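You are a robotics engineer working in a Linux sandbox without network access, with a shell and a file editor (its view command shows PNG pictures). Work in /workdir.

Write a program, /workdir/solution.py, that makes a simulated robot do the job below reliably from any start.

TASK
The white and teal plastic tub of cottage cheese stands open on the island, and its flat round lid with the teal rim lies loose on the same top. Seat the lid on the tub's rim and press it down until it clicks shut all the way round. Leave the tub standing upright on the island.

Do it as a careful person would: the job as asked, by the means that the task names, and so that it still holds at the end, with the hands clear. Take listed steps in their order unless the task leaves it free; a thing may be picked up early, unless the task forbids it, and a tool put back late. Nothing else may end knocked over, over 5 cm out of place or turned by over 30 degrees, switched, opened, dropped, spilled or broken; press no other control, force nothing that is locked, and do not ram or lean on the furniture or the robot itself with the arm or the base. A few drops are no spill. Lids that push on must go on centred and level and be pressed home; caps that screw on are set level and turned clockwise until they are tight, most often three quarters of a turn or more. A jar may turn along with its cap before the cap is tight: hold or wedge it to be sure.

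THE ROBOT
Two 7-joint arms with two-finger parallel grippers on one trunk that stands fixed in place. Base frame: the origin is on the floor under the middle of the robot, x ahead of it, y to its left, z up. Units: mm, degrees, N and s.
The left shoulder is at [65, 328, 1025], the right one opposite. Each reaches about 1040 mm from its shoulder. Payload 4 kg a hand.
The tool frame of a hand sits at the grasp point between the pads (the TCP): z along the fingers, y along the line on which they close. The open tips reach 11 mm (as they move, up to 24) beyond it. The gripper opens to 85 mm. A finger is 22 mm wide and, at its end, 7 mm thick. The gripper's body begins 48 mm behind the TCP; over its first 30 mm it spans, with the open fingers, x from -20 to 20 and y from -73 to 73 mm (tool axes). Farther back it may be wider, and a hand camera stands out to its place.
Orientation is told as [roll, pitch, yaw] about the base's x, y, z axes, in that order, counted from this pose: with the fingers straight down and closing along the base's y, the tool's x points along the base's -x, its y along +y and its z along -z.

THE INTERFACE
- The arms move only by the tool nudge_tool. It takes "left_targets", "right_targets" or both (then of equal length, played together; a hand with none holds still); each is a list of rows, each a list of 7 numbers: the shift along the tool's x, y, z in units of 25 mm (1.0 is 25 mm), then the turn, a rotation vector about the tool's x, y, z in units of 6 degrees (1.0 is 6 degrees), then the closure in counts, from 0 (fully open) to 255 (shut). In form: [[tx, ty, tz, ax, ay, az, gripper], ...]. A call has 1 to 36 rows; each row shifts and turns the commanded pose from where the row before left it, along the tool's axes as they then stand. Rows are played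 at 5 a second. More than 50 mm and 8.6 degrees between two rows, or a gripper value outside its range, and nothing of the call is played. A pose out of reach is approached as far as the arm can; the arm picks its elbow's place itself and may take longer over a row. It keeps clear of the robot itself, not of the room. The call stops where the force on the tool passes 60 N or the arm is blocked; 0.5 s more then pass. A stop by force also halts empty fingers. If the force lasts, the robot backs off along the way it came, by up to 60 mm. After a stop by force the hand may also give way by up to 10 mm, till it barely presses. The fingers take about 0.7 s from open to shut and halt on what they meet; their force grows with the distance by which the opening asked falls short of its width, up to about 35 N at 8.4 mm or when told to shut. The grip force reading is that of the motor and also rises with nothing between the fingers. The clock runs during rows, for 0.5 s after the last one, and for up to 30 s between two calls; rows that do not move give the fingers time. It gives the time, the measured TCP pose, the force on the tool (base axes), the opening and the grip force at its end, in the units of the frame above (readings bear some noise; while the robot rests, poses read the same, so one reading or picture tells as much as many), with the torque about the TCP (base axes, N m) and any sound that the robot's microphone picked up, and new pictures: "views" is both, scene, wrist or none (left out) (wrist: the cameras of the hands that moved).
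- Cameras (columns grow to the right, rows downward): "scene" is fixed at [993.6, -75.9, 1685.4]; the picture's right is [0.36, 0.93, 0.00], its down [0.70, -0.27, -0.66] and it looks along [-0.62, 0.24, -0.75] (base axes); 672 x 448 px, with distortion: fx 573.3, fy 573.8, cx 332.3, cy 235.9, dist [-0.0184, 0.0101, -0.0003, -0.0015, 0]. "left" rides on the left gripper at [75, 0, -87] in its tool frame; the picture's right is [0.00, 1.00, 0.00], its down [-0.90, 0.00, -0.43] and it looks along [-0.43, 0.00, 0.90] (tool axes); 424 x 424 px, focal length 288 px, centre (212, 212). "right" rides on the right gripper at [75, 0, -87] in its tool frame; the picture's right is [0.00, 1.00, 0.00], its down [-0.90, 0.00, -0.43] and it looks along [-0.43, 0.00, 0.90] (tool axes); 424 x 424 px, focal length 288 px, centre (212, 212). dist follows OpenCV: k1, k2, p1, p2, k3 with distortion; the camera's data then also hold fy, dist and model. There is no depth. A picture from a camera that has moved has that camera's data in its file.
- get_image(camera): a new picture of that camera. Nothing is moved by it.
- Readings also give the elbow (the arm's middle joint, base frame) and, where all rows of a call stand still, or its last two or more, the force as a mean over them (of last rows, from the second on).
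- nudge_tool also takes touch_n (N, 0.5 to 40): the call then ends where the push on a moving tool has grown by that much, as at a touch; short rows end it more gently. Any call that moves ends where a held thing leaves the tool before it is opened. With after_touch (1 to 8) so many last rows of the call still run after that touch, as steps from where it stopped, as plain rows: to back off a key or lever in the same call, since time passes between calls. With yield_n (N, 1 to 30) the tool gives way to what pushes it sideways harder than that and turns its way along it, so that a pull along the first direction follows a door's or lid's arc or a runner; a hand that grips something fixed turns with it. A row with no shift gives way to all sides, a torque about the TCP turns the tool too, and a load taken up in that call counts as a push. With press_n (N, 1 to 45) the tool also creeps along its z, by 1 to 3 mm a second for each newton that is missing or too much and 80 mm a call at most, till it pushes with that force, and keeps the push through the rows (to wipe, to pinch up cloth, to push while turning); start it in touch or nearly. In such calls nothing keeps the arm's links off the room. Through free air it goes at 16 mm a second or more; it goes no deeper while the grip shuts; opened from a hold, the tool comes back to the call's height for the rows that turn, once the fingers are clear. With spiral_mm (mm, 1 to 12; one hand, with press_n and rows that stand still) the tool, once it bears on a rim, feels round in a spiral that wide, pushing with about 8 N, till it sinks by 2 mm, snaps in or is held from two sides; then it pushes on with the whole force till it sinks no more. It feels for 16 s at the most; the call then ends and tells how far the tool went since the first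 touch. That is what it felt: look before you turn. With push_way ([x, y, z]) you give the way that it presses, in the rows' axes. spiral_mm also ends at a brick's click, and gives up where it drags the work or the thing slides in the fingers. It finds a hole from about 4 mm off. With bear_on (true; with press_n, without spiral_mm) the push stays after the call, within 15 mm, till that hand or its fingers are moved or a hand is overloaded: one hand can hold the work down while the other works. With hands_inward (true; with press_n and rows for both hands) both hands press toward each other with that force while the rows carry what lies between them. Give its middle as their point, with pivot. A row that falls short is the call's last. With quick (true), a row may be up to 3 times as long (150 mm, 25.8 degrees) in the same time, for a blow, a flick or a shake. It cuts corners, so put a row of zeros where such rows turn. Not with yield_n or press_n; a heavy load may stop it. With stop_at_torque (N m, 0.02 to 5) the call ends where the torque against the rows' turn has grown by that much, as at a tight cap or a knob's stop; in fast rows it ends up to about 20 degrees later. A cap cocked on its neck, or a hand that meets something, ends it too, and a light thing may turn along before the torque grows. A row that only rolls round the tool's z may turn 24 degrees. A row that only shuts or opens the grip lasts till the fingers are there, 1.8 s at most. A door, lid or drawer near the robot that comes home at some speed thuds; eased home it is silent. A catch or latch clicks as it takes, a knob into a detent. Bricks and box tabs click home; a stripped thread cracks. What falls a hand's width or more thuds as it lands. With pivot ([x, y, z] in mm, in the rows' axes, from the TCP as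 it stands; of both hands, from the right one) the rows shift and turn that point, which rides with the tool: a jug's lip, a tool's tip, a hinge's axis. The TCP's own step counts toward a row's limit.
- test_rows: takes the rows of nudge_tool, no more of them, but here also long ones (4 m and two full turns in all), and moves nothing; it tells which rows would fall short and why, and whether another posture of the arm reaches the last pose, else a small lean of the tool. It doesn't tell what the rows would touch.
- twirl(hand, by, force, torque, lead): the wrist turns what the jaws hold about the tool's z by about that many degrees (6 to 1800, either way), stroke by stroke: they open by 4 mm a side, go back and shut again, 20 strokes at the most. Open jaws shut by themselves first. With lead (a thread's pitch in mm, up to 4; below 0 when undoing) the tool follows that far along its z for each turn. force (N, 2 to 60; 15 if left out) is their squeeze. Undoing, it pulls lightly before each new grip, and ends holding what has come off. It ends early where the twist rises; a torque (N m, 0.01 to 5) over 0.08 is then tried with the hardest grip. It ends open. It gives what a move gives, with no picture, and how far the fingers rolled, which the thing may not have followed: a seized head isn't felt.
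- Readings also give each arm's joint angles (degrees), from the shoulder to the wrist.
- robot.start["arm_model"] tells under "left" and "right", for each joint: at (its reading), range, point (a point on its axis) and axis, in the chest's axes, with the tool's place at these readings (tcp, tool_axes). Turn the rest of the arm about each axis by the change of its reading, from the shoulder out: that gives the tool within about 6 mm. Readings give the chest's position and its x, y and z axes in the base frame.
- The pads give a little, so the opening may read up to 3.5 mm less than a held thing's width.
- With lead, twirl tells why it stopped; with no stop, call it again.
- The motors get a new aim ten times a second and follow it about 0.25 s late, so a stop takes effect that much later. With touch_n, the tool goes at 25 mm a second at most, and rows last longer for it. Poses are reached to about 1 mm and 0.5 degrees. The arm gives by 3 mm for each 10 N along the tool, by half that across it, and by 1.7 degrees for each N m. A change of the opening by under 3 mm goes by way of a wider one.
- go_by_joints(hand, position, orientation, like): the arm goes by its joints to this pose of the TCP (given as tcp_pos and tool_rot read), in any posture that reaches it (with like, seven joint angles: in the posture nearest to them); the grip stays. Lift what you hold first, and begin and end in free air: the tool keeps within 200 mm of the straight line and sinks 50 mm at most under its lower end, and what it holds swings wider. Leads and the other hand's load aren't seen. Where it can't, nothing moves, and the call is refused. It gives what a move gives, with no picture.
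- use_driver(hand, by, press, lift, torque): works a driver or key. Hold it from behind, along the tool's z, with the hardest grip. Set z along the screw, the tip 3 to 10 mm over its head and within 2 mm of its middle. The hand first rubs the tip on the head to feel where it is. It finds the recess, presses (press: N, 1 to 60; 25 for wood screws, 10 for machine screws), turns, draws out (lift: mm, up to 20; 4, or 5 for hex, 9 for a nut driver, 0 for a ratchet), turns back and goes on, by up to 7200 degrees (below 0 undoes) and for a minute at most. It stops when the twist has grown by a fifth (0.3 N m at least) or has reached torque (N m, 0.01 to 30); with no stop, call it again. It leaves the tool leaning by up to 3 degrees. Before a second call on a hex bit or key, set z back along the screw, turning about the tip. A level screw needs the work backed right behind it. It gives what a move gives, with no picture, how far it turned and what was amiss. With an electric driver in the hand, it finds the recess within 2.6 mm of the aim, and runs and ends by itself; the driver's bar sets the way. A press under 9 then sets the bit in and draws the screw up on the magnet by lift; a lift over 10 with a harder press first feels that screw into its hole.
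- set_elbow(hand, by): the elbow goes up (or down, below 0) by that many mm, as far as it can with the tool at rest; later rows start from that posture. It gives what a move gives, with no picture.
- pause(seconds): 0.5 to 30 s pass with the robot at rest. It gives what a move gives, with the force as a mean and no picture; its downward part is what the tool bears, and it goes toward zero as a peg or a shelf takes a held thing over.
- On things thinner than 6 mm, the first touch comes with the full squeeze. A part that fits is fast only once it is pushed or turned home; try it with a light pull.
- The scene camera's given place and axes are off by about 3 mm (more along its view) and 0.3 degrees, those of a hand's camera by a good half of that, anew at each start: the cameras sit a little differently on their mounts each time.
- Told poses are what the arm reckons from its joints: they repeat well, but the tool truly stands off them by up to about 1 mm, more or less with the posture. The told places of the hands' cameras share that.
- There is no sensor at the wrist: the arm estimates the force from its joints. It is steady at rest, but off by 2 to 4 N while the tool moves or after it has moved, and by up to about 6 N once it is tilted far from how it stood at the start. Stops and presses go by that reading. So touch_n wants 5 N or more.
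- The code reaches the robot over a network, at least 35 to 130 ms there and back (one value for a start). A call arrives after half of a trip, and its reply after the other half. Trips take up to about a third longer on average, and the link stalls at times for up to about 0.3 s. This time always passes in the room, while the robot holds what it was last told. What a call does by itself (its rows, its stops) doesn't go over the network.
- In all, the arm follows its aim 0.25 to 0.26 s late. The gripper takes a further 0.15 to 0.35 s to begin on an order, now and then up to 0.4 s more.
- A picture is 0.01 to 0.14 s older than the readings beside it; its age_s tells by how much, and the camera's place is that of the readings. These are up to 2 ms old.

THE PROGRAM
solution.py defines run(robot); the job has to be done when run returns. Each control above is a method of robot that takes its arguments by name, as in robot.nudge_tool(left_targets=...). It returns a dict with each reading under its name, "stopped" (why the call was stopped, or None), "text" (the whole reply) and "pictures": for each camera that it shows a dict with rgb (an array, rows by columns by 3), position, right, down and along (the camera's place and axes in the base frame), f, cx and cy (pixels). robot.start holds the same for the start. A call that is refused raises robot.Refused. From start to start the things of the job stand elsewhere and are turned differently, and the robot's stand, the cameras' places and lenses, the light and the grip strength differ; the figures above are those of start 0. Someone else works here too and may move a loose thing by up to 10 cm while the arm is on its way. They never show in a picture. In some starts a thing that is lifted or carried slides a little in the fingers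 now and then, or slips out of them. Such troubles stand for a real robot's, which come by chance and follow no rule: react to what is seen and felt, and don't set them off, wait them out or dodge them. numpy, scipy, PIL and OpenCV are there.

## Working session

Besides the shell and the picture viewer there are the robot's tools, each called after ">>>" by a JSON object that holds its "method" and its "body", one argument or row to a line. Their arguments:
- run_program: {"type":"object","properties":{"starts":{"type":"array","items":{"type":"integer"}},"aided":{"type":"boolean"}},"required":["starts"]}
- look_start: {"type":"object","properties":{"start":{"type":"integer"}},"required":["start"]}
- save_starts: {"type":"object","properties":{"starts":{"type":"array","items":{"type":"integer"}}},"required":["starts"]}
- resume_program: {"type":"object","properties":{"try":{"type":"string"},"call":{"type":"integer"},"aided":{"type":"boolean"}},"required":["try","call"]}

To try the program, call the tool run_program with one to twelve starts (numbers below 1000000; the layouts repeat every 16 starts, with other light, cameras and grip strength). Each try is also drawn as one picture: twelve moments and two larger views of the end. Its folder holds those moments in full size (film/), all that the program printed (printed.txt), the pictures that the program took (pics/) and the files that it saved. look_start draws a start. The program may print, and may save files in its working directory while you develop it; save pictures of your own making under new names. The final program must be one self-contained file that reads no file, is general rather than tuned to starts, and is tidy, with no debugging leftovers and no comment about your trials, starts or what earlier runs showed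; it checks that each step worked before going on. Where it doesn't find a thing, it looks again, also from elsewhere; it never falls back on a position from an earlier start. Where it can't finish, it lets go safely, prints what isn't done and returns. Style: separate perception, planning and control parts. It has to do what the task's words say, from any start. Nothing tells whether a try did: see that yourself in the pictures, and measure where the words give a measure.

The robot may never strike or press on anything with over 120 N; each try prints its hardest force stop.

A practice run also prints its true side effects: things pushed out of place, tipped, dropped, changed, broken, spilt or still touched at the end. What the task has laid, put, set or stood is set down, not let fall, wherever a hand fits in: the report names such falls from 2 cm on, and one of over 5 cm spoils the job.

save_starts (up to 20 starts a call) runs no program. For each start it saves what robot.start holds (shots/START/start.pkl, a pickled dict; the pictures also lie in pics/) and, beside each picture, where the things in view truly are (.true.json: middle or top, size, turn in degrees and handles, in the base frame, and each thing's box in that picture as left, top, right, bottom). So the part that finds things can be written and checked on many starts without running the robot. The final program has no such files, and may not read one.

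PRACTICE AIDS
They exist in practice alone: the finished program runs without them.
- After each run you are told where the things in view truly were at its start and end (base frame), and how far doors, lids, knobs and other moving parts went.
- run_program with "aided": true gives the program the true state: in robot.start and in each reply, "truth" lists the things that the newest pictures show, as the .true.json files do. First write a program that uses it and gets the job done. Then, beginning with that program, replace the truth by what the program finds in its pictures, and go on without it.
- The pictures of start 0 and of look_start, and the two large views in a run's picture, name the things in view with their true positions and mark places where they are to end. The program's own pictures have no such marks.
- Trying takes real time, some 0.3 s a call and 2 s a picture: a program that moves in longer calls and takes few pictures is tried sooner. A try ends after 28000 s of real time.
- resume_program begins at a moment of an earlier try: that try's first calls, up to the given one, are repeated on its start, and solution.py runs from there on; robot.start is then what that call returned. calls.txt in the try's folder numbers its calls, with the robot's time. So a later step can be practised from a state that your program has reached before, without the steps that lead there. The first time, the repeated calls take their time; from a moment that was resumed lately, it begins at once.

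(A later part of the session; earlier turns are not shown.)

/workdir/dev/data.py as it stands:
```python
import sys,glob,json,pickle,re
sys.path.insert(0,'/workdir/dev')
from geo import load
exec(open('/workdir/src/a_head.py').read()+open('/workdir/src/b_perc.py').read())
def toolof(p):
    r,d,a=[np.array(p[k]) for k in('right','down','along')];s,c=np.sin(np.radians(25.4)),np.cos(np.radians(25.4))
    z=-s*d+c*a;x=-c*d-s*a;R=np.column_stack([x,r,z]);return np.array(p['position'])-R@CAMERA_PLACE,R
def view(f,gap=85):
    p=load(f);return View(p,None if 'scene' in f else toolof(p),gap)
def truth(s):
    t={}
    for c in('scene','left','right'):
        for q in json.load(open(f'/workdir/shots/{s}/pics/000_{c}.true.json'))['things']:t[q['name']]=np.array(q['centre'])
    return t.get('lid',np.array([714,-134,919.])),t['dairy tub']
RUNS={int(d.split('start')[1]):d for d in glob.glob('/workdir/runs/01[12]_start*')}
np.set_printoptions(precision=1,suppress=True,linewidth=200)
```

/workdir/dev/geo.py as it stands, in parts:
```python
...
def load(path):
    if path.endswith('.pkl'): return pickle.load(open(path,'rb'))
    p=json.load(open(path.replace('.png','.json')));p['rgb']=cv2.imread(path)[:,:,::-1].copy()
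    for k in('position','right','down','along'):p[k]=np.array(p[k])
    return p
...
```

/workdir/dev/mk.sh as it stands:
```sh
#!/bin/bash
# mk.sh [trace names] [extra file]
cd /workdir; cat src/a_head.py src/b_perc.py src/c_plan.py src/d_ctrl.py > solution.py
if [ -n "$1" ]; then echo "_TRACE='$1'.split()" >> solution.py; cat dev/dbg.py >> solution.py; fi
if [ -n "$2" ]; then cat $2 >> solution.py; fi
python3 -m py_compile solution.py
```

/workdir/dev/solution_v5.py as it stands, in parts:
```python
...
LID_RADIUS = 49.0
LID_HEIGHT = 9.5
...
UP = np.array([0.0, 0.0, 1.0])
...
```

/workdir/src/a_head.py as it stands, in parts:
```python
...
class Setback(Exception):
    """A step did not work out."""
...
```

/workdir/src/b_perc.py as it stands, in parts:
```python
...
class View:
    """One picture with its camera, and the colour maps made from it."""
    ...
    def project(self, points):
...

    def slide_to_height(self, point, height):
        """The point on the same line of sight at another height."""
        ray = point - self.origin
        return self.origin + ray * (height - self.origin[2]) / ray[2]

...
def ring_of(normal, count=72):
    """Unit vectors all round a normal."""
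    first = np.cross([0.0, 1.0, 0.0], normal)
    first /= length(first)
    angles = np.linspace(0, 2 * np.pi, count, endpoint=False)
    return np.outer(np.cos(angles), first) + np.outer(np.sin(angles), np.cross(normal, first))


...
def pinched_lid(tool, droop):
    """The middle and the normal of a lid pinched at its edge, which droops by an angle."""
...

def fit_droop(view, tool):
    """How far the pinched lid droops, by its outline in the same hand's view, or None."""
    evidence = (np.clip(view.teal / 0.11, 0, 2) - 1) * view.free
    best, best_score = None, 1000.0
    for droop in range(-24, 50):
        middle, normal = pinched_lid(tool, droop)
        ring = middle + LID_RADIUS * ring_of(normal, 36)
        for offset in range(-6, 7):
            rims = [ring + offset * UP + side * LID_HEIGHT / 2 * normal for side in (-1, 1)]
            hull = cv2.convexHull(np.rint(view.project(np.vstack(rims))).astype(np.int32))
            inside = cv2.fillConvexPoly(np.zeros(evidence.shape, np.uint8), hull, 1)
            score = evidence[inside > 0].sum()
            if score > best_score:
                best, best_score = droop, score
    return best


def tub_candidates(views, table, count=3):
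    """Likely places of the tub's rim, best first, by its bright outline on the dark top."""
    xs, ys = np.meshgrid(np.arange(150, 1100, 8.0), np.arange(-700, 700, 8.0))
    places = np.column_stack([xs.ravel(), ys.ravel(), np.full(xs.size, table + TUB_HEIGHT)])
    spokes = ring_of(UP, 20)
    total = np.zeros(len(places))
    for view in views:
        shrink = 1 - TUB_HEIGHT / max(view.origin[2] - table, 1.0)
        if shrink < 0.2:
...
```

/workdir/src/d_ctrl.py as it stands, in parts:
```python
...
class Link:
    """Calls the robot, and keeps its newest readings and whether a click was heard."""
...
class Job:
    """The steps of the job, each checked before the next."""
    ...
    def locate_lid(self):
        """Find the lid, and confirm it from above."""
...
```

View /workdir/dev/v.png

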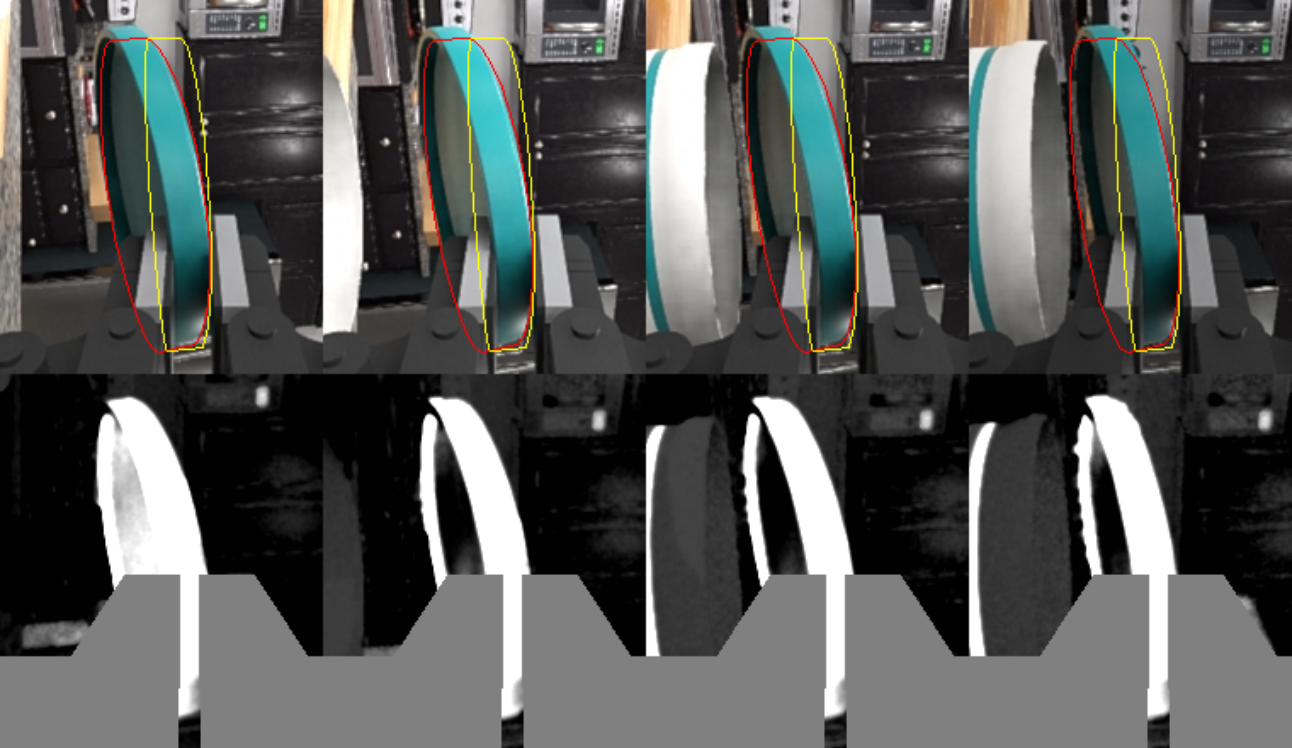

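```bash
cd /workdir; python3 - <<'EOF'
s=open('src/b_perc.py').read()
a=s.index('def fit_droop');b=s.index('def tub_candidates')
s=s[:a]+'''def fit_droop(view, tool):
    """How far the pinched lid droops, by its outline in the same hand's view, or None."""
    evidence = (np.clip(view.teal / 0.11, 0, 2) - 1) * view.free
    against = np.minimum(evidence, 0)
    best, best_score = None, 1000.0
    for droop in range(-24, 50):
        middle, normal = pinched_lid(tool, droop)
        ring = middle + LID_RADIUS * ring_of(normal, 36)
        for offset in range(-6, 7):
            rims = [ring + offset * UP + side * LID_HEIGHT / 2 * normal for side in (-1, 1)]
            # The glossy underside need not look teal.
            score = (evidence[view.covered_by(np.vstack(rims))].sum()
                     - against[view.covered_by(rims[0])].sum())
            if score > best_score:
                best, best_score = droop, score
    return best


'''+s[b:]
old='''    def slide_to_height(self, point, height):'''
s=s.replace(old,'''    def covered_by(self, points):
        """The pixels within the outline round these points."""
        hull = cv2.convexHull(np.rint(self.project(points)).astype(np.int32))
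        return cv2.fillConvexPoly(np.zeros(self.free.shape, np.uint8), hull, 1) > 0

'''+old)
open('src/b_perc.py','w').write(s)
EOF
cat > dev/t26.py <<'EOF'
from data import *
from multiprocessing import Pool
import time
old={};exec(open('/workdir/dev/solution_v5.py').read(),old)
dirs=[d for d in sorted(glob.glob('/workdir/runs/0[4-7]*_start*')) if int(d.split('/')[-1][:3]) in (49,51,53,61,62,68,69,71,72)]+['/workdir/runs/042_start7']
def one(d):
    out=[]
    for f in sorted(glob.glob(d+'/pics/*.png')):
        if 'scene' in f: continue
        p=load(f);t=toolof(p)
        if abs(t[1][2,1])>0.5 and len(out)<8:
            v=View(p,t,9.5);out.append((old['fit_droop'](v,t),fit_droop(v,t)))
    return d.split('/')[-1],out
t0=time.time()
with Pool(2) as P: R=P.map(one,dirs)
n=0
for d,o in R:
    n+=len(o)
    if any((a is None)!=(b is None) or (a is not None and abs(a-b)>1) for a,b in o): print(d,o)
print(n,time.time()-t0)
EOF
cd dev; python3 t26.py
```

```text
049_start1042 [(None, None), (3, 1), (1, 1), (3, 2), (2, 3)]
049_start1045 [(None, None), (2, -1), (2, 2), (2, 0), (2, 0)]
049_start1046 [(None, None), (19, 20), (17, 20), (18, 20), (17, 20)]
049_start1047 [(None, None), (1, -2), (0, -3), (-1, 0), (0, 1)]
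049_start1048 [(None, None), (1, 0), (-1, -6), (0, -7), (1, -7)]
049_start1049 [(None, None), (1, 1), (2, 0), (2, 2), (2, 2)]
049_start1050 [(None, None), (2, -1), (3, 0), (3, 1), (3, 1)]
049_start1051 [(None, None), (1, -1), (2, 0), (1, 0), (1, 0), (1, 1), (1, 1)]
051_start159777 [(None, None), (-1, -1), (-1, 1), (-1, 1), (1, 2)]
051_start341152 [(None, None), (1, -4), (2, 0), (2, 3), (2, 3)]
051_start385049 [(None, None), (1, -1), (1, 3), (3, 3), (3, 3)]
051_start415602 [(None, None), (8, 8), (None, None), (None, 49), (None, None), (None, 49), (1, 2), (2, 2)]
051_start52228 [(None, None), (0, 3), (2, 2), (2, 2), (1, 1)]
051_start62427 [(None, None), (12, 14), (8, 11), (8, 10), (7, 10)]
051_start862774 [(None, None), (1, -1), (1, 0), (1, 1), (1, 1)]
053_start200723 [(None, None), (12, 12), (12, 14), (11, 14), (9, 11)]
053_start475384 [(None, None), (1, -1), (1, -1), (1, -2), (-2, -2)]
053_start475967 [(None, None), (2, 0), (2, 4), (2, 4), (2, 4)]
053_start489863 [(None, None), (0, 0), (2, 2), (1, 3), (2, 3)]
053_start617506 [(None, None), (18, 23), (17, 21), (17, 22), (17, 22)]
053_start898177 [(None, None), (1, -5), (1, 0), (1, 0), (0, 0)]
053_start900084 [(None, None), (30, 32), (35, 44), (35, 39), (35, 45)]
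053_start909394 [(None, None), (-1, 0), (-1, 1), (1, 1), (1, -2)]
053_start970709 [(None, None), (1, -4), (0, -6), (-1, 0), (0, 0)]
061_start399202 [(None, None), (1, 1), (2, 0), (2, 1), (3, 2)]
061_start445921 [(None, None), (17, 20), (17, 21), (17, 21), (18, 21)]
061_start557427 [(None, None), (38, 46), (38, 47), (None, None)]
061_start622399 [(None, None), (1, 0), (1, 4), (1, 4), (1, 4)]
061_start818840 [(None, None), (1, 2), (-1, -3), (1, -3), (1, 1)]
061_start871545 [(None, None), (-1, 1), (2, -4), (2, 1), (3, 1)]
061_start89210 [(None, None), (2, 1), (1, 2), (2, 2), (2, -7)]
061_start971385 [(None, None), (2, 0), (1, 2), (2, 2), (1, 2)]
062_start16362 [(None, None), (8, 8), (None, None), (None, 49), (1, -3), (1, -4), (3, 3), (3, 3)]
062_start202919 [(None, None), (-1, -6), (2, 2), (2, 2), (1, 2)]
062_start233387 [(None, None), (2, 2), (1, 4), (1, 1), (1, 1)]
062_start27583 [(None, None), (0, -4), (0, 0), (0, 0), (0, 0)]
062_start281976 [(None, None), (2, 3), (0, -2), (0, 0), (2, 2)]
062_start467769 [(None, None), (1, 1), (2, 2), (2, -5), (2, -5)]
062_start478749 [(None, None), (2, 0), (3, 4), (3, 3), (3, 3)]
062_start651884 [(None, None), (1, 0), (2, 4), (4, 4), (2, 4)]
062_start762822 [(None, None), (8, 9), (7, 11), (4, 8), (4, 8)]
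062_start947070 [(None, None), (1, 1), (5, -4), (5, -4), (5, 5)]
068_start0 [(None, None), (-1, -7), (None, None), (None, None), (None, None), (None, 49)]
068_start1 [(None, None), (None, -4), (None, -4), (None, -3), (None, None)]
068_start10 [(None, None), (0, -5), (0, -5), (0, -5), (None, None)]
068_start11 [(None, None), (2, 1), (None, None), (None, None), (None, None), (None, 49)]
068_start2 [(None, None), (4, -4), (4, -4), (4, -4), (None, None)]
069_start323232 [(None, None), (2, 2), (3, 5), (3, 5), (2, 5)]
069_start557427 [(None, None), (-1, -3), (2, 2), (1, 2), (-1, 2)]
069_start900084 [(None, None), (24, 26), (28, 34), (31, 36), (31, 34), (31, 36), (32, 40)]
071_start100896 [(None, None), (1, 1), (0, -5), (0, -5), (0, 0)]
071_start228821 [(None, None), (1, 1), (4, 4), (2, 4), (2, 2)]
071_start24537 [(None, None), (20, 22), (20, 23), (21, 22), (20, 22)]
071_start363901 [(None, None), (0, -1), (4, -4), (3, -4), (4, 4)]
071_start378673 [(None, None), (1, -3), (1, 2), (1, 2), (1, 2)]
071_start488248 [(None, None), (None, None), (None, 49), (2, 3), (3, 1), (0, 1), (1, 1)]
071_start562679 [(None, None), (1, 0), (1, 3), (3, 3), (1, 1)]
071_start740427 [(None, None), (2, 0), (1, 3), (1, 2), (2, 2)]
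071_start835843 [(None, None), (2, 0), (1, 0), (1, 2), (3, 3)]
071_start8438 [(None, None), (30, 35), (34, 43), (35, 43), (34, 43)]
071_start915790 [(None, None), (18, 23), (16, 23), (17, 23), (17, 23)]
072_start162422 [(None, None), (2, -2), (3, 2), (3, 2), (2, 3)]
072_start191223 [(None, None), (19, 21), (19, 21), (19, 20), (8, 20), (19, 21), (19, 21), (8, 21)]
072_start276388 [(None, None), (0, 0), (3, 3), (0, -7), (2, -6)]
072_start292840 [(None, None), (20, 25), (None, None), (None, 49), (2, 1), (1, -4), (2, 0), (2, 1)]
072_start37858 [(None, None), (1, 2), (2, 3), (2, 1), (3, 1)]
072_start593434 [(None, None), (-1, -2), (-1, 2), (1, 2), (1, 2)]
072_start70533 [(None, None), (2, 0), (3, 3), (3, 5), (2, 2)]
072_start802291 [(None, None), (7, 8), (3, 4), (2, 0), (3, 2)]
042_start7 [(None, None), (None, None), (None, None), (None, 49), (None, None), (None, None), (None, None)]
514 117.4770519733429
```

```bash
cd /workdir; cat > dev/x23.py <<'EOF'
def run(robot):
    job=Job(robot);c=Link.call
    def call(self,control,**a):
        for k in range(4):
            try:
                r=c(self,control,**a)
                if control=='go_by_joints': print('went',k,a['hand'],np.round(a['position']),r['t'])
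                return r
            except Setback as e:
                print('refused',k,a['hand'],np.round(a['position']),np.round(a['like']),self.readings[a['hand']+'_tcp_pos'],self.readings[a['hand']+'_joint angles'])
        raise Setback('refused')
    Link.call=call
    try: job.locate_lid()
    except Setback as e: print(e)
EOF
dev/mk.sh "" dev/x23.py
```

```text
(no output)
```

>>> {"method": "run_program", "body": {
  "starts": [378673],
  "aided": true
}}

```text
start 378673: the program ran to its end; ended at 18 s after 8 calls; force stops 0; side effects: none; picture: runs/073_start378673/film.png
truly, at the start (base frame, mm): dairy tub middle [498.0, 257.0, 969.0], turned -131.0 degrees; lid middle [679.0, -99.0, 919.0], turned -45.0 degrees
truly, at the end (base frame, mm): dairy tub middle [498.0, 257.0, 969.0], turned -131.0 degrees; lid middle [679.0, -99.0, 919.0], turned -45.0 degrees
refused 0 left [ 455.  461. 1194.] [-25. -10.   0.  98. -10.  58.  18.] [346.0, 302.9, 1189.2] [-78.2, 15.0, -104.8, 81.7, 14.8, 101.8, 156.0]
went 1 left [ 455.  461. 1194.] 7.9
went 0 right [ 636. -116. 1269.] 15.8
```

```bash
cd /workdir; python3 - <<'EOF'
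v5=open('dev/solution_v5.py').read()
s=open('src/b_perc.py').read()
a=s.index('    def covered_by');b=s.index('    def slide_to_height');s=s[:a]+s[b:]
a=s.index('def fit_droop');b=s.index('def tub_candidates')
f=v5[v5.index('def fit_droop'):v5.index('def tub_candidates')]
f=f.replace('''    evidence = (np.clip(view.teal / 0.11, 0, 2) - 1) * view.free
''','''    # The underside need not look teal, so the space within the skirt is bridged.
    teal = np.clip(view.teal / 0.11, 0, 2) * view.free
    within = cv2.morphologyEx((teal > 1.9).astype(np.uint8), cv2.MORPH_CLOSE, np.ones((1, 31)))
    evidence = (np.maximum(teal, 2 * within) - 1) * view.free
''')
open('src/b_perc.py','w').write(s[:a]+f+s[b:])
EOF
dev/mk.sh; diff dev/solution_v5.py solution.py; cd dev; python3 t26.py
```

```text
267c267,270
<     evidence = (np.clip(view.teal / 0.11, 0, 2) - 1) * view.free
---
>     # The underside need not look teal, so the space within the skirt is bridged.
>     teal = np.clip(view.teal / 0.11, 0, 2) * view.free
>     within = cv2.morphologyEx((teal > 1.9).astype(np.uint8), cv2.MORPH_CLOSE, np.ones((1, 31)))
>     evidence = (np.maximum(teal, 2 * within) - 1) * view.free
071_start24537 [(None, None), (20, 22), (20, 20), (21, 21), (20, 20)]
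072_start191223 [(None, None), (19, 19), (19, 19), (19, 19), (8, 19), (19, 19), (19, 19), (8, 19)]
514 96.8208224773407
```

```bash
cd /workdir; dev/mk.sh; cp solution.py dev/solution_v6.py; md5sum solution.py; awk 'length>100' solution.py; python3 - <<'EOF'
import ast,re
src=open('/workdir/solution.py').read();t=ast.parse(src)
names=[n.name for n in ast.walk(t) if isinstance(n,(ast.FunctionDef,ast.ClassDef))]+[x.id for n in t.body if isinstance(n,ast.Assign) for g in n.targets for x in ast.walk(g) if isinstance(x,ast.Name)]
print('unused:',[n for n in names if len(re.findall(r'\b'+n+r'\b',src))<2])
print(re.findall(r'.*(?:truth|open\(|debug|TODO|_TRACE).*',src))
EOF
```

```text
2b72ed98e382d6a11e4bdc9241703736  solution.py
unused: ['run']
[]
```

>>> {"method": "run_program", "body": {
  "starts": [425930,719741,765259,869945,382004,941552,685678,598319,499822,176004,524259,886433],
  "aided": false
}}

```text
start 425930: the program ran to its end; ended at 157 s after 96 calls; force stops 0; side effects: none; picture: runs/074_start425930/film.png
truly, at the start (base frame, mm): dairy tub middle [452.0, 398.0, 969.0], turned -171.0 degrees; lid middle [679.0, -99.0, 919.0], turned -45.0 degrees
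truly, at the end (base frame, mm): dairy tub middle [452.0, 398.0, 969.0], turned -171.0 degrees; lid middle [452.0, 398.0, 1022.0], turned -25.0 degrees
truly, parts that move: island cupboard right door turns from 0 (shut) to 95 (open) degrees: 0 at the start, 0 to 0 on the way, 0 at the end
The lid is shut all round and the tub stands on the island.

start 719741: the program ran to its end; ended at 172 s after 104 calls; force stops 0; side effects: none; picture: runs/074_start719741/film.png
truly, at the start (base frame, mm): dairy tub middle [691.0, 120.0, 969.0], turned -14.0 degrees; lid middle [644.0, -134.0, 919.0], turned -45.0 degrees
truly, at the end (base frame, mm): dairy tub middle [691.0, 120.0, 969.0], turned -14.0 degrees; lid middle [691.0, 120.0, 1022.0], turned -56.0 degrees
truly, parts that move: island cupboard right door turns from 0 (shut) to 95 (open) degrees: 0 at the start, 0 to 0 on the way, 0 at the end
The lid is shut all round and the tub stands on the island.

start 765259: the program ran to its end; ended at 174 s after 108 calls; force stops 0; side effects: none; picture: runs/074_start765259/film.png
truly, at the start (base frame, mm): dairy tub middle [593.0, 104.0, 969.0], turned -79.0 degrees; lid middle [644.0, -134.0, 919.0], turned -45.0 degrees
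truly, at the end (base frame, mm): dairy tub middle [593.0, 104.0, 969.0], turned -79.0 degrees; lid middle [593.0, 104.0, 1022.0], turned -38.0 degrees
truly, parts that move: island cupboard right door turns from 0 (shut) to 95 (open) degrees: 0 at the start, 0 to 0 on the way, 0 at the end
The lid is shut all round and the tub stands on the island.

start 869945: the program ran to its end; ended at 171 s after 111 calls; force stops 0; side effects: none; picture: runs/074_start869945/film.png
truly, at the start (base frame, mm): dairy tub middle [778.0, -21.0, 969.0], turned 123.0 degrees; lid middle [679.0, -99.0, 919.0], turned -45.0 degrees
truly, at the end (base frame, mm): dairy tub middle [778.0, -21.0, 969.0], turned 123.0 degrees; lid middle [778.0, -21.0, 1022.0], turned -71.0 degrees
truly, parts that move: island cupboard right door turns from 0 (shut) to 95 (open) degrees: 0 at the start, 0 to 0 on the way, 0 at the end
The lid is shut all round and the tub stands on the island.

start 382004: the program ran to its end; ended at 158 s after 99 calls; force stops 0; side effects: none; picture: runs/074_start382004/film.png
truly, at the start (base frame, mm): dairy tub middle [774.0, 223.0, 969.0], turned -83.0 degrees; lid middle [679.0, -170.0, 919.0], turned -45.0 degrees
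truly, at the end (base frame, mm): dairy tub middle [775.0, 223.0, 969.0], turned -83.0 degrees; lid middle [775.0, 223.0, 1022.0], turned -52.0 degrees; large paddle board middle [1008.0, 556.0, 922.0], turned -99.0 degrees
truly, parts that move: island cupboard right door turns from 0 (shut) to 95 (open) degrees: 0 at the start, 0 to 0 on the way, 0 at the end
The lid is shut all round and the tub stands on the island.

start 941552: the program ran to its end; ended at 140 s after 87 calls; force stops 0; side effects: none; picture: runs/074_start941552/film.png
truly, at the start (base frame, mm): dairy tub middle [709.0, 247.0, 969.0], turned 84.0 degrees; lid middle [643.0, -64.0, 919.0], turned -45.0 degrees
truly, at the end (base frame, mm): dairy tub middle [709.0, 248.0, 969.0], turned 84.0 degrees; lid middle [709.0, 248.0, 1022.0], turned -50.0 degrees
truly, parts that move: island cupboard right door turns from 0 (shut) to 95 (open) degrees: 0 at the start, 0 to 0 on the way, 0 at the end
The lid is shut all round and the tub stands on the island.

start 685678: the program ran to its end; ended at 169 s after 109 calls; force stops 0; side effects: none; picture: runs/074_start685678/film.png
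truly, at the start (base frame, mm): dairy tub middle [804.0, 260.0, 969.0], turned -49.0 degrees; lid middle [643.0, -64.0, 919.0], turned -45.0 degrees
truly, at the end (base frame, mm): dairy tub middle [804.0, 259.0, 969.0], turned -49.0 degrees; lid middle [804.0, 259.0, 1022.0], turned -54.0 degrees
truly, parts that move: island cupboard right door turns from 0 (shut) to 95 (open) degrees: 0 at the start, 0 to 0 on the way, 0 at the end
The lid is shut all round and the tub stands on the island.

start 598319: the program ran to its end; ended at 136 s after 86 calls; force stops 0; side effects: none; picture: runs/074_start598319/film.png
truly, at the start (base frame, mm): dairy tub middle [769.0, 249.0, 969.0], turned 175.0 degrees; lid middle [714.0, -134.0, 919.0], turned -45.0 degrees
truly, at the end (base frame, mm): dairy tub middle [770.0, 249.0, 969.0], turned 175.0 degrees; lid middle [770.0, 249.0, 1022.0], turned -51.0 degrees
truly, parts that move: island cupboard right door turns from 0 (shut) to 95 (open) degrees: 0 at the start, 0 to 0 on the way, 0 at the end
The lid is shut all round and the tub stands on the island.

start 499822: the program ran to its end; ended at 163 s after 104 calls; force stops 0; side effects: none; picture: runs/074_start499822/film.png
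truly, at the start (base frame, mm): dairy tub middle [804.0, 260.0, 969.0], turned -49.0 degrees; lid middle [643.0, -64.0, 919.0], turned -45.0 degrees
truly, at the end (base frame, mm): dairy tub middle [804.0, 259.0, 969.0], turned -49.0 degrees; lid middle [804.0, 259.0, 1022.0], turned -54.0 degrees
truly, parts that move: island cupboard right door turns from 0 (shut) to 95 (open) degrees: 0 at the start, 0 to 0 on the way, 0 at the end
The lid is shut all round and the tub stands on the island.

start 176004: the program ran to its end; ended at 177 s after 110 calls; force stops 0; side effects: none; picture: runs/074_start176004/film.png
truly, at the start (base frame, mm): dairy tub middle [774.0, 223.0, 969.0], turned -83.0 degrees; lid middle [679.0, -169.0, 919.0], turned -45.0 degrees
truly, at the end (base frame, mm): dairy tub middle [774.0, 223.0, 969.0], turned -82.0 degrees; lid middle [774.0, 223.0, 1022.0], turned -52.0 degrees; large paddle board middle [1008.0, 556.0, 922.0], turned -99.0 degrees
truly, parts that move: island cupboard right door turns from 0 (shut) to 95 (open) degrees: 0 at the start, 0 to 0 on the way, 0 at the end
The lid is shut all round and the tub stands on the island.

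start 524259: the program ran to its end; ended at 146 s after 95 calls; force stops 0; side effects: none; picture: runs/074_start524259/film.png
truly, at the start (base frame, mm): dairy tub middle [545.0, 59.0, 969.0], turned -99.0 degrees; lid middle [679.0, -99.0, 919.0], turned -45.0 degrees
truly, at the end (base frame, mm): dairy tub middle [546.0, 59.0, 969.0], turned -99.0 degrees; lid middle [546.0, 59.0, 1022.0], turned -25.0 degrees
truly, parts that move: island cupboard right door turns from 0 (shut) to 95 (open) degrees: 0 at the start, 0 to 0 on the way, 0 at the end
The lid is shut all round and the tub stands on the island.

start 886433: the program ran to its end; ended at 134 s after 83 calls; force stops 0; side effects: none; picture: runs/074_start886433/film.png
truly, at the start (base frame, mm): dairy tub middle [498.0, 258.0, 969.0], turned -131.0 degrees; lid middle [679.0, -99.0, 919.0], turned -45.0 degrees
truly, at the end (base frame, mm): dairy tub middle [498.0, 258.0, 969.0], turned -131.0 degrees; lid middle [498.0, 258.0, 1022.0], turned -38.0 degrees
truly, parts that move: island cupboard right door turns from 0 (shut) to 95 (open) degrees: 0 at the start, 0 to 0 on the way, 0 at the end
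The lid is shut all round and the tub stands on the island.
```

>>> {"method": "run_program", "body": {
  "starts": [920058,536825,328005,912031,913846,191559,726253,557948,718267,917040,7832,89746],
  "aided": false
}}

```text
start 920058: the program ran to its end; ended at 303 s after 183 calls; force stops 0; side effects: none; picture: runs/075_start920058/film.png
truly, at the start (base frame, mm): dairy tub middle [452.0, 398.0, 969.0], turned -171.0 degrees; lid middle [679.0, -99.0, 919.0], turned -45.0 degrees
truly, at the end (base frame, mm): dairy tub middle [357.0, 412.0, 969.0], turned -171.0 degrees; lid middle [357.0, 412.0, 1022.0], turned 128.0 degrees
truly, parts that move: island cupboard right door turns from 0 (shut) to 95 (open) degrees: 0 at the start, 0 to 0 on the way, 0 at the end
Setback: the lid has slipped out of the fingers.
The lid is shut all round and the tub stands on the island.

start 536825: the program ran to its end; ended at 157 s after 102 calls; force stops 0; side effects: none; picture: runs/075_start536825/film.png
truly, at the start (base frame, mm): dairy tub middle [778.0, -21.0, 969.0], turned 123.0 degrees; lid middle [679.0, -99.0, 919.0], turned -45.0 degrees
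truly, at the end (base frame, mm): dairy tub middle [778.0, -21.0, 969.0], turned 123.0 degrees; lid middle [778.0, -21.0, 1022.0], turned -66.0 degrees
truly, parts that move: island cupboard right door turns from 0 (shut) to 95 (open) degrees: 0 at the start, 0 to 0 on the way, 0 at the end
The lid is shut all round and the tub stands on the island.

start 328005: the program ran to its end; ended at 154 s after 99 calls; force stops 0; side effects: none; picture: runs/075_start328005/film.png
truly, at the start (base frame, mm): dairy tub middle [637.0, 131.0, 969.0], turned -118.0 degrees
truly, at the end (base frame, mm): dairy tub middle [637.0, 130.0, 969.0], turned -118.0 degrees; lid middle [637.0, 130.0, 1022.0], turned -46.0 degrees
truly, parts that move: island cupboard right door turns from 0 (shut) to 95 (open) degrees: 0 at the start, 0 to 0 on the way, 0 at the end
The lid is shut all round and the tub stands on the island.

start 912031: the program ran to its end; ended at 134 s after 83 calls; force stops 0; side effects: none; picture: runs/075_start912031/film.png
truly, at the start (base frame, mm): dairy tub middle [769.0, 249.0, 969.0], turned 175.0 degrees; lid middle [714.0, -134.0, 919.0], turned -45.0 degrees
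truly, at the end (base frame, mm): dairy tub middle [770.0, 249.0, 969.0], turned 175.0 degrees; lid middle [770.0, 249.0, 1022.0], turned -51.0 degrees
truly, parts that move: island cupboard right door turns from 0 (shut) to 95 (open) degrees: 0 at the start, 0 to 0 on the way, 0 at the end
The lid is shut all round and the tub stands on the island.

start 913846: the program ran to its end; ended at 260 s after 156 calls; force stops 0; side effects: none; picture: runs/075_start913846/film.png
truly, at the start (base frame, mm): dairy tub middle [544.0, 95.0, 969.0], turned -35.0 degrees; lid middle [679.0, -170.0, 919.0], turned -45.0 degrees
truly, at the end (base frame, mm): dairy tub middle [545.0, 95.0, 969.0], turned -35.0 degrees; lid middle [545.0, 95.0, 1022.0], turned 142.0 degrees
truly, parts that move: island cupboard right door turns from 0 (shut) to 95 (open) degrees: 0 at the start, 0 to 0 on the way, 0 at the end
Setback: the lid has slipped out of the fingers.
The lid is shut all round and the tub stands on the island.

start 191559: the program ran to its end; ended at 156 s after 98 calls; force stops 0; side effects: none; picture: runs/075_start191559/film.png
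truly, at the start (base frame, mm): dairy tub middle [737.0, 262.0, 969.0], turned -162.0 degrees; lid middle [714.0, -134.0, 919.0], turned -45.0 degrees
truly, at the end (base frame, mm): dairy tub middle [737.0, 262.0, 969.0], turned -162.0 degrees; lid middle [737.0, 262.0, 1022.0], turned -52.0 degrees
truly, parts that move: island cupboard right door turns from 0 (shut) to 95 (open) degrees: 0 at the start, 0 to 0 on the way, 0 at the end
The lid is shut all round and the tub stands on the island.

start 726253: the program ran to its end; ended at 170 s after 106 calls; force stops 0; side effects: none; picture: runs/075_start726253/film.png
truly, at the start (base frame, mm): dairy tub middle [691.0, 120.0, 969.0], turned -14.0 degrees; lid middle [644.0, -134.0, 919.0], turned -45.0 degrees
truly, at the end (base frame, mm): dairy tub middle [691.0, 120.0, 969.0], turned -14.0 degrees; lid middle [691.0, 120.0, 1022.0], turned -51.0 degrees
truly, parts that move: island cupboard right door turns from 0 (shut) to 95 (open) degrees: 0 at the start, 0 to 0 on the way, 0 at the end
The lid is shut all round and the tub stands on the island.

start 557948: the program ran to its end; ended at 152 s after 97 calls; force stops 0; side effects: none; picture: runs/075_start557948/film.png
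truly, at the start (base frame, mm): dairy tub middle [696.0, 301.0, 969.0], turned 74.0 degrees; lid middle [643.0, -64.0, 919.0], turned -45.0 degrees
truly, at the end (base frame, mm): dairy tub middle [696.0, 301.0, 969.0], turned 74.0 degrees; lid middle [696.0, 301.0, 1022.0], turned -46.0 degrees
truly, parts that move: island cupboard right door turns from 0 (shut) to 95 (open) degrees: 0 at the start, 0 to 0 on the way, 0 at the end
The lid is shut all round and the tub stands on the island.

start 718267: the program ran to its end; ended at 153 s after 95 calls; force stops 0; side effects: none; picture: runs/075_start718267/film.png
truly, at the start (base frame, mm): dairy tub middle [593.0, 104.0, 969.0], turned -79.0 degrees; lid middle [643.0, -134.0, 919.0], turned -45.0 degrees
truly, at the end (base frame, mm): dairy tub middle [593.0, 104.0, 969.0], turned -79.0 degrees; lid middle [593.0, 104.0, 1022.0], turned -41.0 degrees
truly, parts that move: island cupboard right door turns from 0 (shut) to 95 (open) degrees: 0 at the start, 0 to 0 on the way, 0 at the end
The lid is shut all round and the tub stands on the island.

start 917040: the program ran to its end; ended at 155 s after 94 calls; force stops 0; side effects: none; picture: runs/075_start917040/film.png
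truly, at the start (base frame, mm): dairy tub middle [709.0, 247.0, 969.0], turned 84.0 degrees; lid middle [643.0, -64.0, 919.0], turned -45.0 degrees
truly, at the end (base frame, mm): dairy tub middle [709.0, 247.0, 969.0], turned 84.0 degrees; lid middle [709.0, 247.0, 1022.0], turned -50.0 degrees
truly, parts that move: island cupboard right door turns from 0 (shut) to 95 (open) degrees: 0 at the start, 0 to 0 on the way, 0 at the end
The lid is shut all round and the tub stands on the island.

start 7832: the program ran to its end; ended at 315 s after 178 calls; force stops 0; side effects: none; picture: runs/075_start7832/film.png
truly, at the start (base frame, mm): dairy tub middle [701.0, -67.0, 969.0], turned 176.0 degrees; lid middle [410.0, 50.0, 919.0], turned -90.0 degrees
truly, at the end (base frame, mm): dairy tub middle [701.0, -67.0, 969.0], turned 176.0 degrees; lid middle [701.0, -67.0, 1022.0], turned -134.0 degrees
Setback: the lid sits badly in the fingers.
Setback: the lid sits badly in the fingers.
The lid is shut all round and the tub stands on the island.

start 89746: the program ran to its end; ended at 166 s after 107 calls; force stops 0; side effects: none; picture: runs/075_start89746/film.png
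truly, at the start (base frame, mm): dairy tub middle [479.0, 175.0, 969.0], turned 15.0 degrees; lid middle [643.0, -64.0, 919.0], turned -45.0 degrees
truly, at the end (base frame, mm): dairy tub middle [479.0, 174.0, 969.0], turned 15.0 degrees; lid middle [479.0, 174.0, 1022.0], turned -19.0 degrees
truly, parts that move: island cupboard right door turns from 0 (shut) to 95 (open) degrees: 0 at the start, 0 to 0 on the way, 0 at the end
The lid is shut all round and the tub stands on the island.
```

```bash
cd /workdir && md5sum solution.py dev/solution_v6.py && ls runs | tail -30 && ls runs/075_start920058 runs/075_start920058/pics runs/075_start920058/film && cat runs/075_start920058/calls.txt && cat runs/075_start920058/printed.txt
```

```text
2b72ed98e382d6a11e4bdc9241703736  solution.py
2b72ed98e382d6a11e4bdc9241703736  dev/solution_v6.py
072_start454353
072_start593434
072_start70533
072_start802291
072_start860780
073_start378673
074_start176004
074_start382004
074_start425930
074_start499822
074_start524259
074_start598319
074_start685678
074_start719741
074_start765259
074_start869945
074_start886433
074_start941552
075_start191559
075_start328005
075_start536825
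075_start557948
075_start718267
075_start726253
075_start7832
075_start89746
075_start912031
075_start913846
075_start917040
075_start920058
runs/075_start920058:
calls.txt
film
film.png
pics
printed.txt
solution.py

runs/075_start920058/film:
00_0s.png
01_18s.png
02_38s.png
03_55s.png
04_79s.png
05_99s.png
06_119s.png
07_142s.png
08_182s.png
09_217s.png
10_269s.png
11_303s.png

runs/075_start920058/pics:
000_left.json
000_left.png
000_right.json
000_right.png
000_scene.json
000_scene.png
001_right.json
001_right.png
002_left.json
002_left.png
003_scene.json
003_scene.png
008_right.json
008_right.png
010_right.json
010_right.png
011_scene.json
011_scene.png
013_right.json
013_right.png
018_right.json
018_right.png
027_right.json
027_right.png
032_right.json
032_right.png
041_right.json
041_right.png
050_left.json
050_left.png
051_right.json
051_right.png
059_right.json
059_right.png
066_right.json
066_right.png
067_left.json
067_left.png
072_left.json
072_left.png
074_left.json
074_left.png
075_scene.json
075_scene.png
080_right.json
080_right.png
081_scene.json
081_scene.png
083_right.json
083_right.png
088_right.json
088_right.png
097_right.json
097_right.png
102_right.json
102_right.png
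111_right.json
111_right.png
115_right.json
115_right.png
124_right.json
124_right.png
131_left.json
131_left.png
133_left.json
133_left.png
134_right.json
134_right.png
143_right.json
143_right.png
147_left.json
147_left.png
148_right.json
148_right.png
150_right.json
150_right.png
151_left.json
151_left.png
154_right.json
154_right.png
155_left.json
155_left.png
160_left.json
160_left.png
170_left.json
170_left.png
173_left.json
173_left.png
185_left.json
185_left.png
188_left.json
188_left.png
195_left.json
195_left.png
198_left.json
198_left.png
216_left.json
216_left.png
1 0.1 s get_image
2 0.2 s get_image
3 0.3 s get_image
4 10.6 s go_by_joints
5 18.1 s go_by_joints
6 18.2 s get_image
7 20.1 s nudge_tool
8 20.2 s get_image
9 20.3 s get_image
10 21.6 s nudge_tool
11 21.7 s get_image
12 24.3 s nudge_tool
13 25.4 s nudge_tool
14 26.5 s nudge_tool
15 26.6 s get_image
16 30.3 s nudge_tool
17 32.5 s nudge_tool
18 35.4 s nudge_tool
19 37.0 s nudge_tool
20 38.2 s nudge_tool
21 41.0 s nudge_tool
22 41.1 s get_image
23 43.9 s nudge_tool
24 44.8 s nudge_tool
25 46.0 s nudge_tool
26 46.1 s get_image
27 49.9 s nudge_tool
28 52.1 s nudge_tool
29 53.4 s nudge_tool
30 55.0 s nudge_tool
31 56.2 s nudge_tool
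32 58.8 s nudge_tool
33 58.9 s get_image
34 60.1 s nudge_tool
35 68.0 s go_by_joints
36 70.4 s nudge_tool
37 72.0 s nudge_tool
38 73.1 s nudge_tool
39 73.2 s get_image
40 73.3 s get_image
41 74.9 s nudge_tool
42 76.5 s nudge_tool
43 78.8 s nudge_tool
44 80.0 s nudge_tool
45 82.0 s nudge_tool
46 83.3 s nudge_tool
47 83.4 s get_image
48 87.5 s nudge_tool
49 88.4 s nudge_tool
50 90.8 s nudge_tool
51 92.5 s nudge_tool
52 92.6 s get_image
53 92.7 s get_image
54 93.8 s nudge_tool
55 99.1 s go_by_joints
56 100.8 s nudge_tool
57 100.8 s get_image
58 102.7 s nudge_tool
59 102.8 s get_image
60 102.8 s get_image
61 105.4 s nudge_tool
62 109.6 s nudge_tool
63 112.2 s nudge_tool
64 112.2 s get_image
65 112.3 s get_image
66 115.8 s nudge_tool
67 115.9 s get_image
68 119.4 s nudge_tool
69 120.6 s nudge_tool
70 121.7 s nudge_tool
71 121.8 s get_image
72 126.2 s nudge_tool
73 128.4 s nudge_tool
74 133.5 s nudge_tool
75 135.1 s nudge_tool
76 136.4 s nudge_tool
77 139.0 s nudge_tool
78 139.1 s get_image
79 142.1 s nudge_tool
80 143.2 s nudge_tool
81 144.3 s nudge_tool
82 144.4 s get_image
83 148.7 s nudge_tool
84 150.9 s nudge_tool
85 156.1 s nudge_tool
86 157.7 s nudge_tool
87 159.0 s nudge_tool
88 161.7 s nudge_tool
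89 161.8 s get_image
90 164.6 s nudge_tool
91 165.6 s nudge_tool
92 166.8 s nudge_tool
93 166.8 s get_image
94 171.1 s nudge_tool
95 173.2 s nudge_tool
96 176.6 s nudge_tool
97 178.2 s nudge_tool
98 179.4 s nudge_tool
99 181.9 s nudge_tool
100 182.0 s get_image
101 183.2 s nudge_tool
102 192.6 s go_by_joints
103 195.1 s nudge_tool
104 196.7 s nudge_tool
105 197.9 s nudge_tool
106 198.0 s get_image
107 199.5 s nudge_tool
108 199.6 s get_image
109 199.7 s get_image
110 201.3 s nudge_tool
111 203.1 s nudge_tool
112 205.4 s nudge_tool
113 206.6 s nudge_tool
114 209.3 s nudge_tool
115 210.7 s nudge_tool
116 213.2 s nudge_tool
117 213.3 s get_image
118 216.8 s nudge_tool
119 217.6 s nudge_tool
120 217.6 s get_image
121 217.7 s get_image
122 220.8 s nudge_tool
123 220.9 s get_image
124 221.1 s get_image
125 222.7 s nudge_tool
126 223.5 s nudge_tool
127 223.6 s get_image
128 223.8 s get_image
129 225.6 s nudge_tool
130 226.4 s nudge_tool
131 227.1 s nudge_tool
132 227.9 s nudge_tool
133 228.0 s get_image
134 230.2 s nudge_tool
135 234.2 s nudge_tool
136 235.5 s nudge_tool
137 237.2 s nudge_tool
138 239.8 s nudge_tool
139 242.3 s nudge_tool
140 243.1 s nudge_tool
141 243.2 s get_image
142 245.8 s nudge_tool
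143 247.3 s nudge_tool
144 247.4 s get_image
145 248.8 s nudge_tool
146 250.6 s nudge_tool
147 251.3 s nudge_tool
148 252.1 s nudge_tool
149 252.9 s nudge_tool
150 254.7 s nudge_tool
151 255.6 s nudge_tool
152 257.0 s nudge_tool
153 258.5 s nudge_tool
154 261.2 s nudge_tool
155 261.3 s get_image
156 264.3 s nudge_tool
157 265.9 s nudge_tool
158 266.0 s get_image
159 267.0 s nudge_tool
160 269.2 s nudge_tool
161 270.9 s nudge_tool
162 272.1 s nudge_tool
163 274.9 s nudge_tool
164 275.0 s get_image
165 277.8 s nudge_tool
166 279.4 s nudge_tool
167 279.4 s get_image
168 280.7 s nudge_tool
169 282.8 s nudge_tool
170 284.2 s nudge_tool
171 285.6 s nudge_tool
172 287.8 s nudge_tool
173 289.1 s nudge_tool
174 290.5 s nudge_tool
175 292.7 s nudge_tool
176 294.0 s nudge_tool
177 295.4 s nudge_tool
178 297.6 s nudge_tool
179 298.9 s nudge_tool
180 299.7 s nudge_tool
181 300.7 s nudge_tool
182 303.2 s nudge_tool
183 303.3 s get_image
Setback: the lid has slipped out of the fingers.
The lid is shut all round and the tub stands on the island.
```

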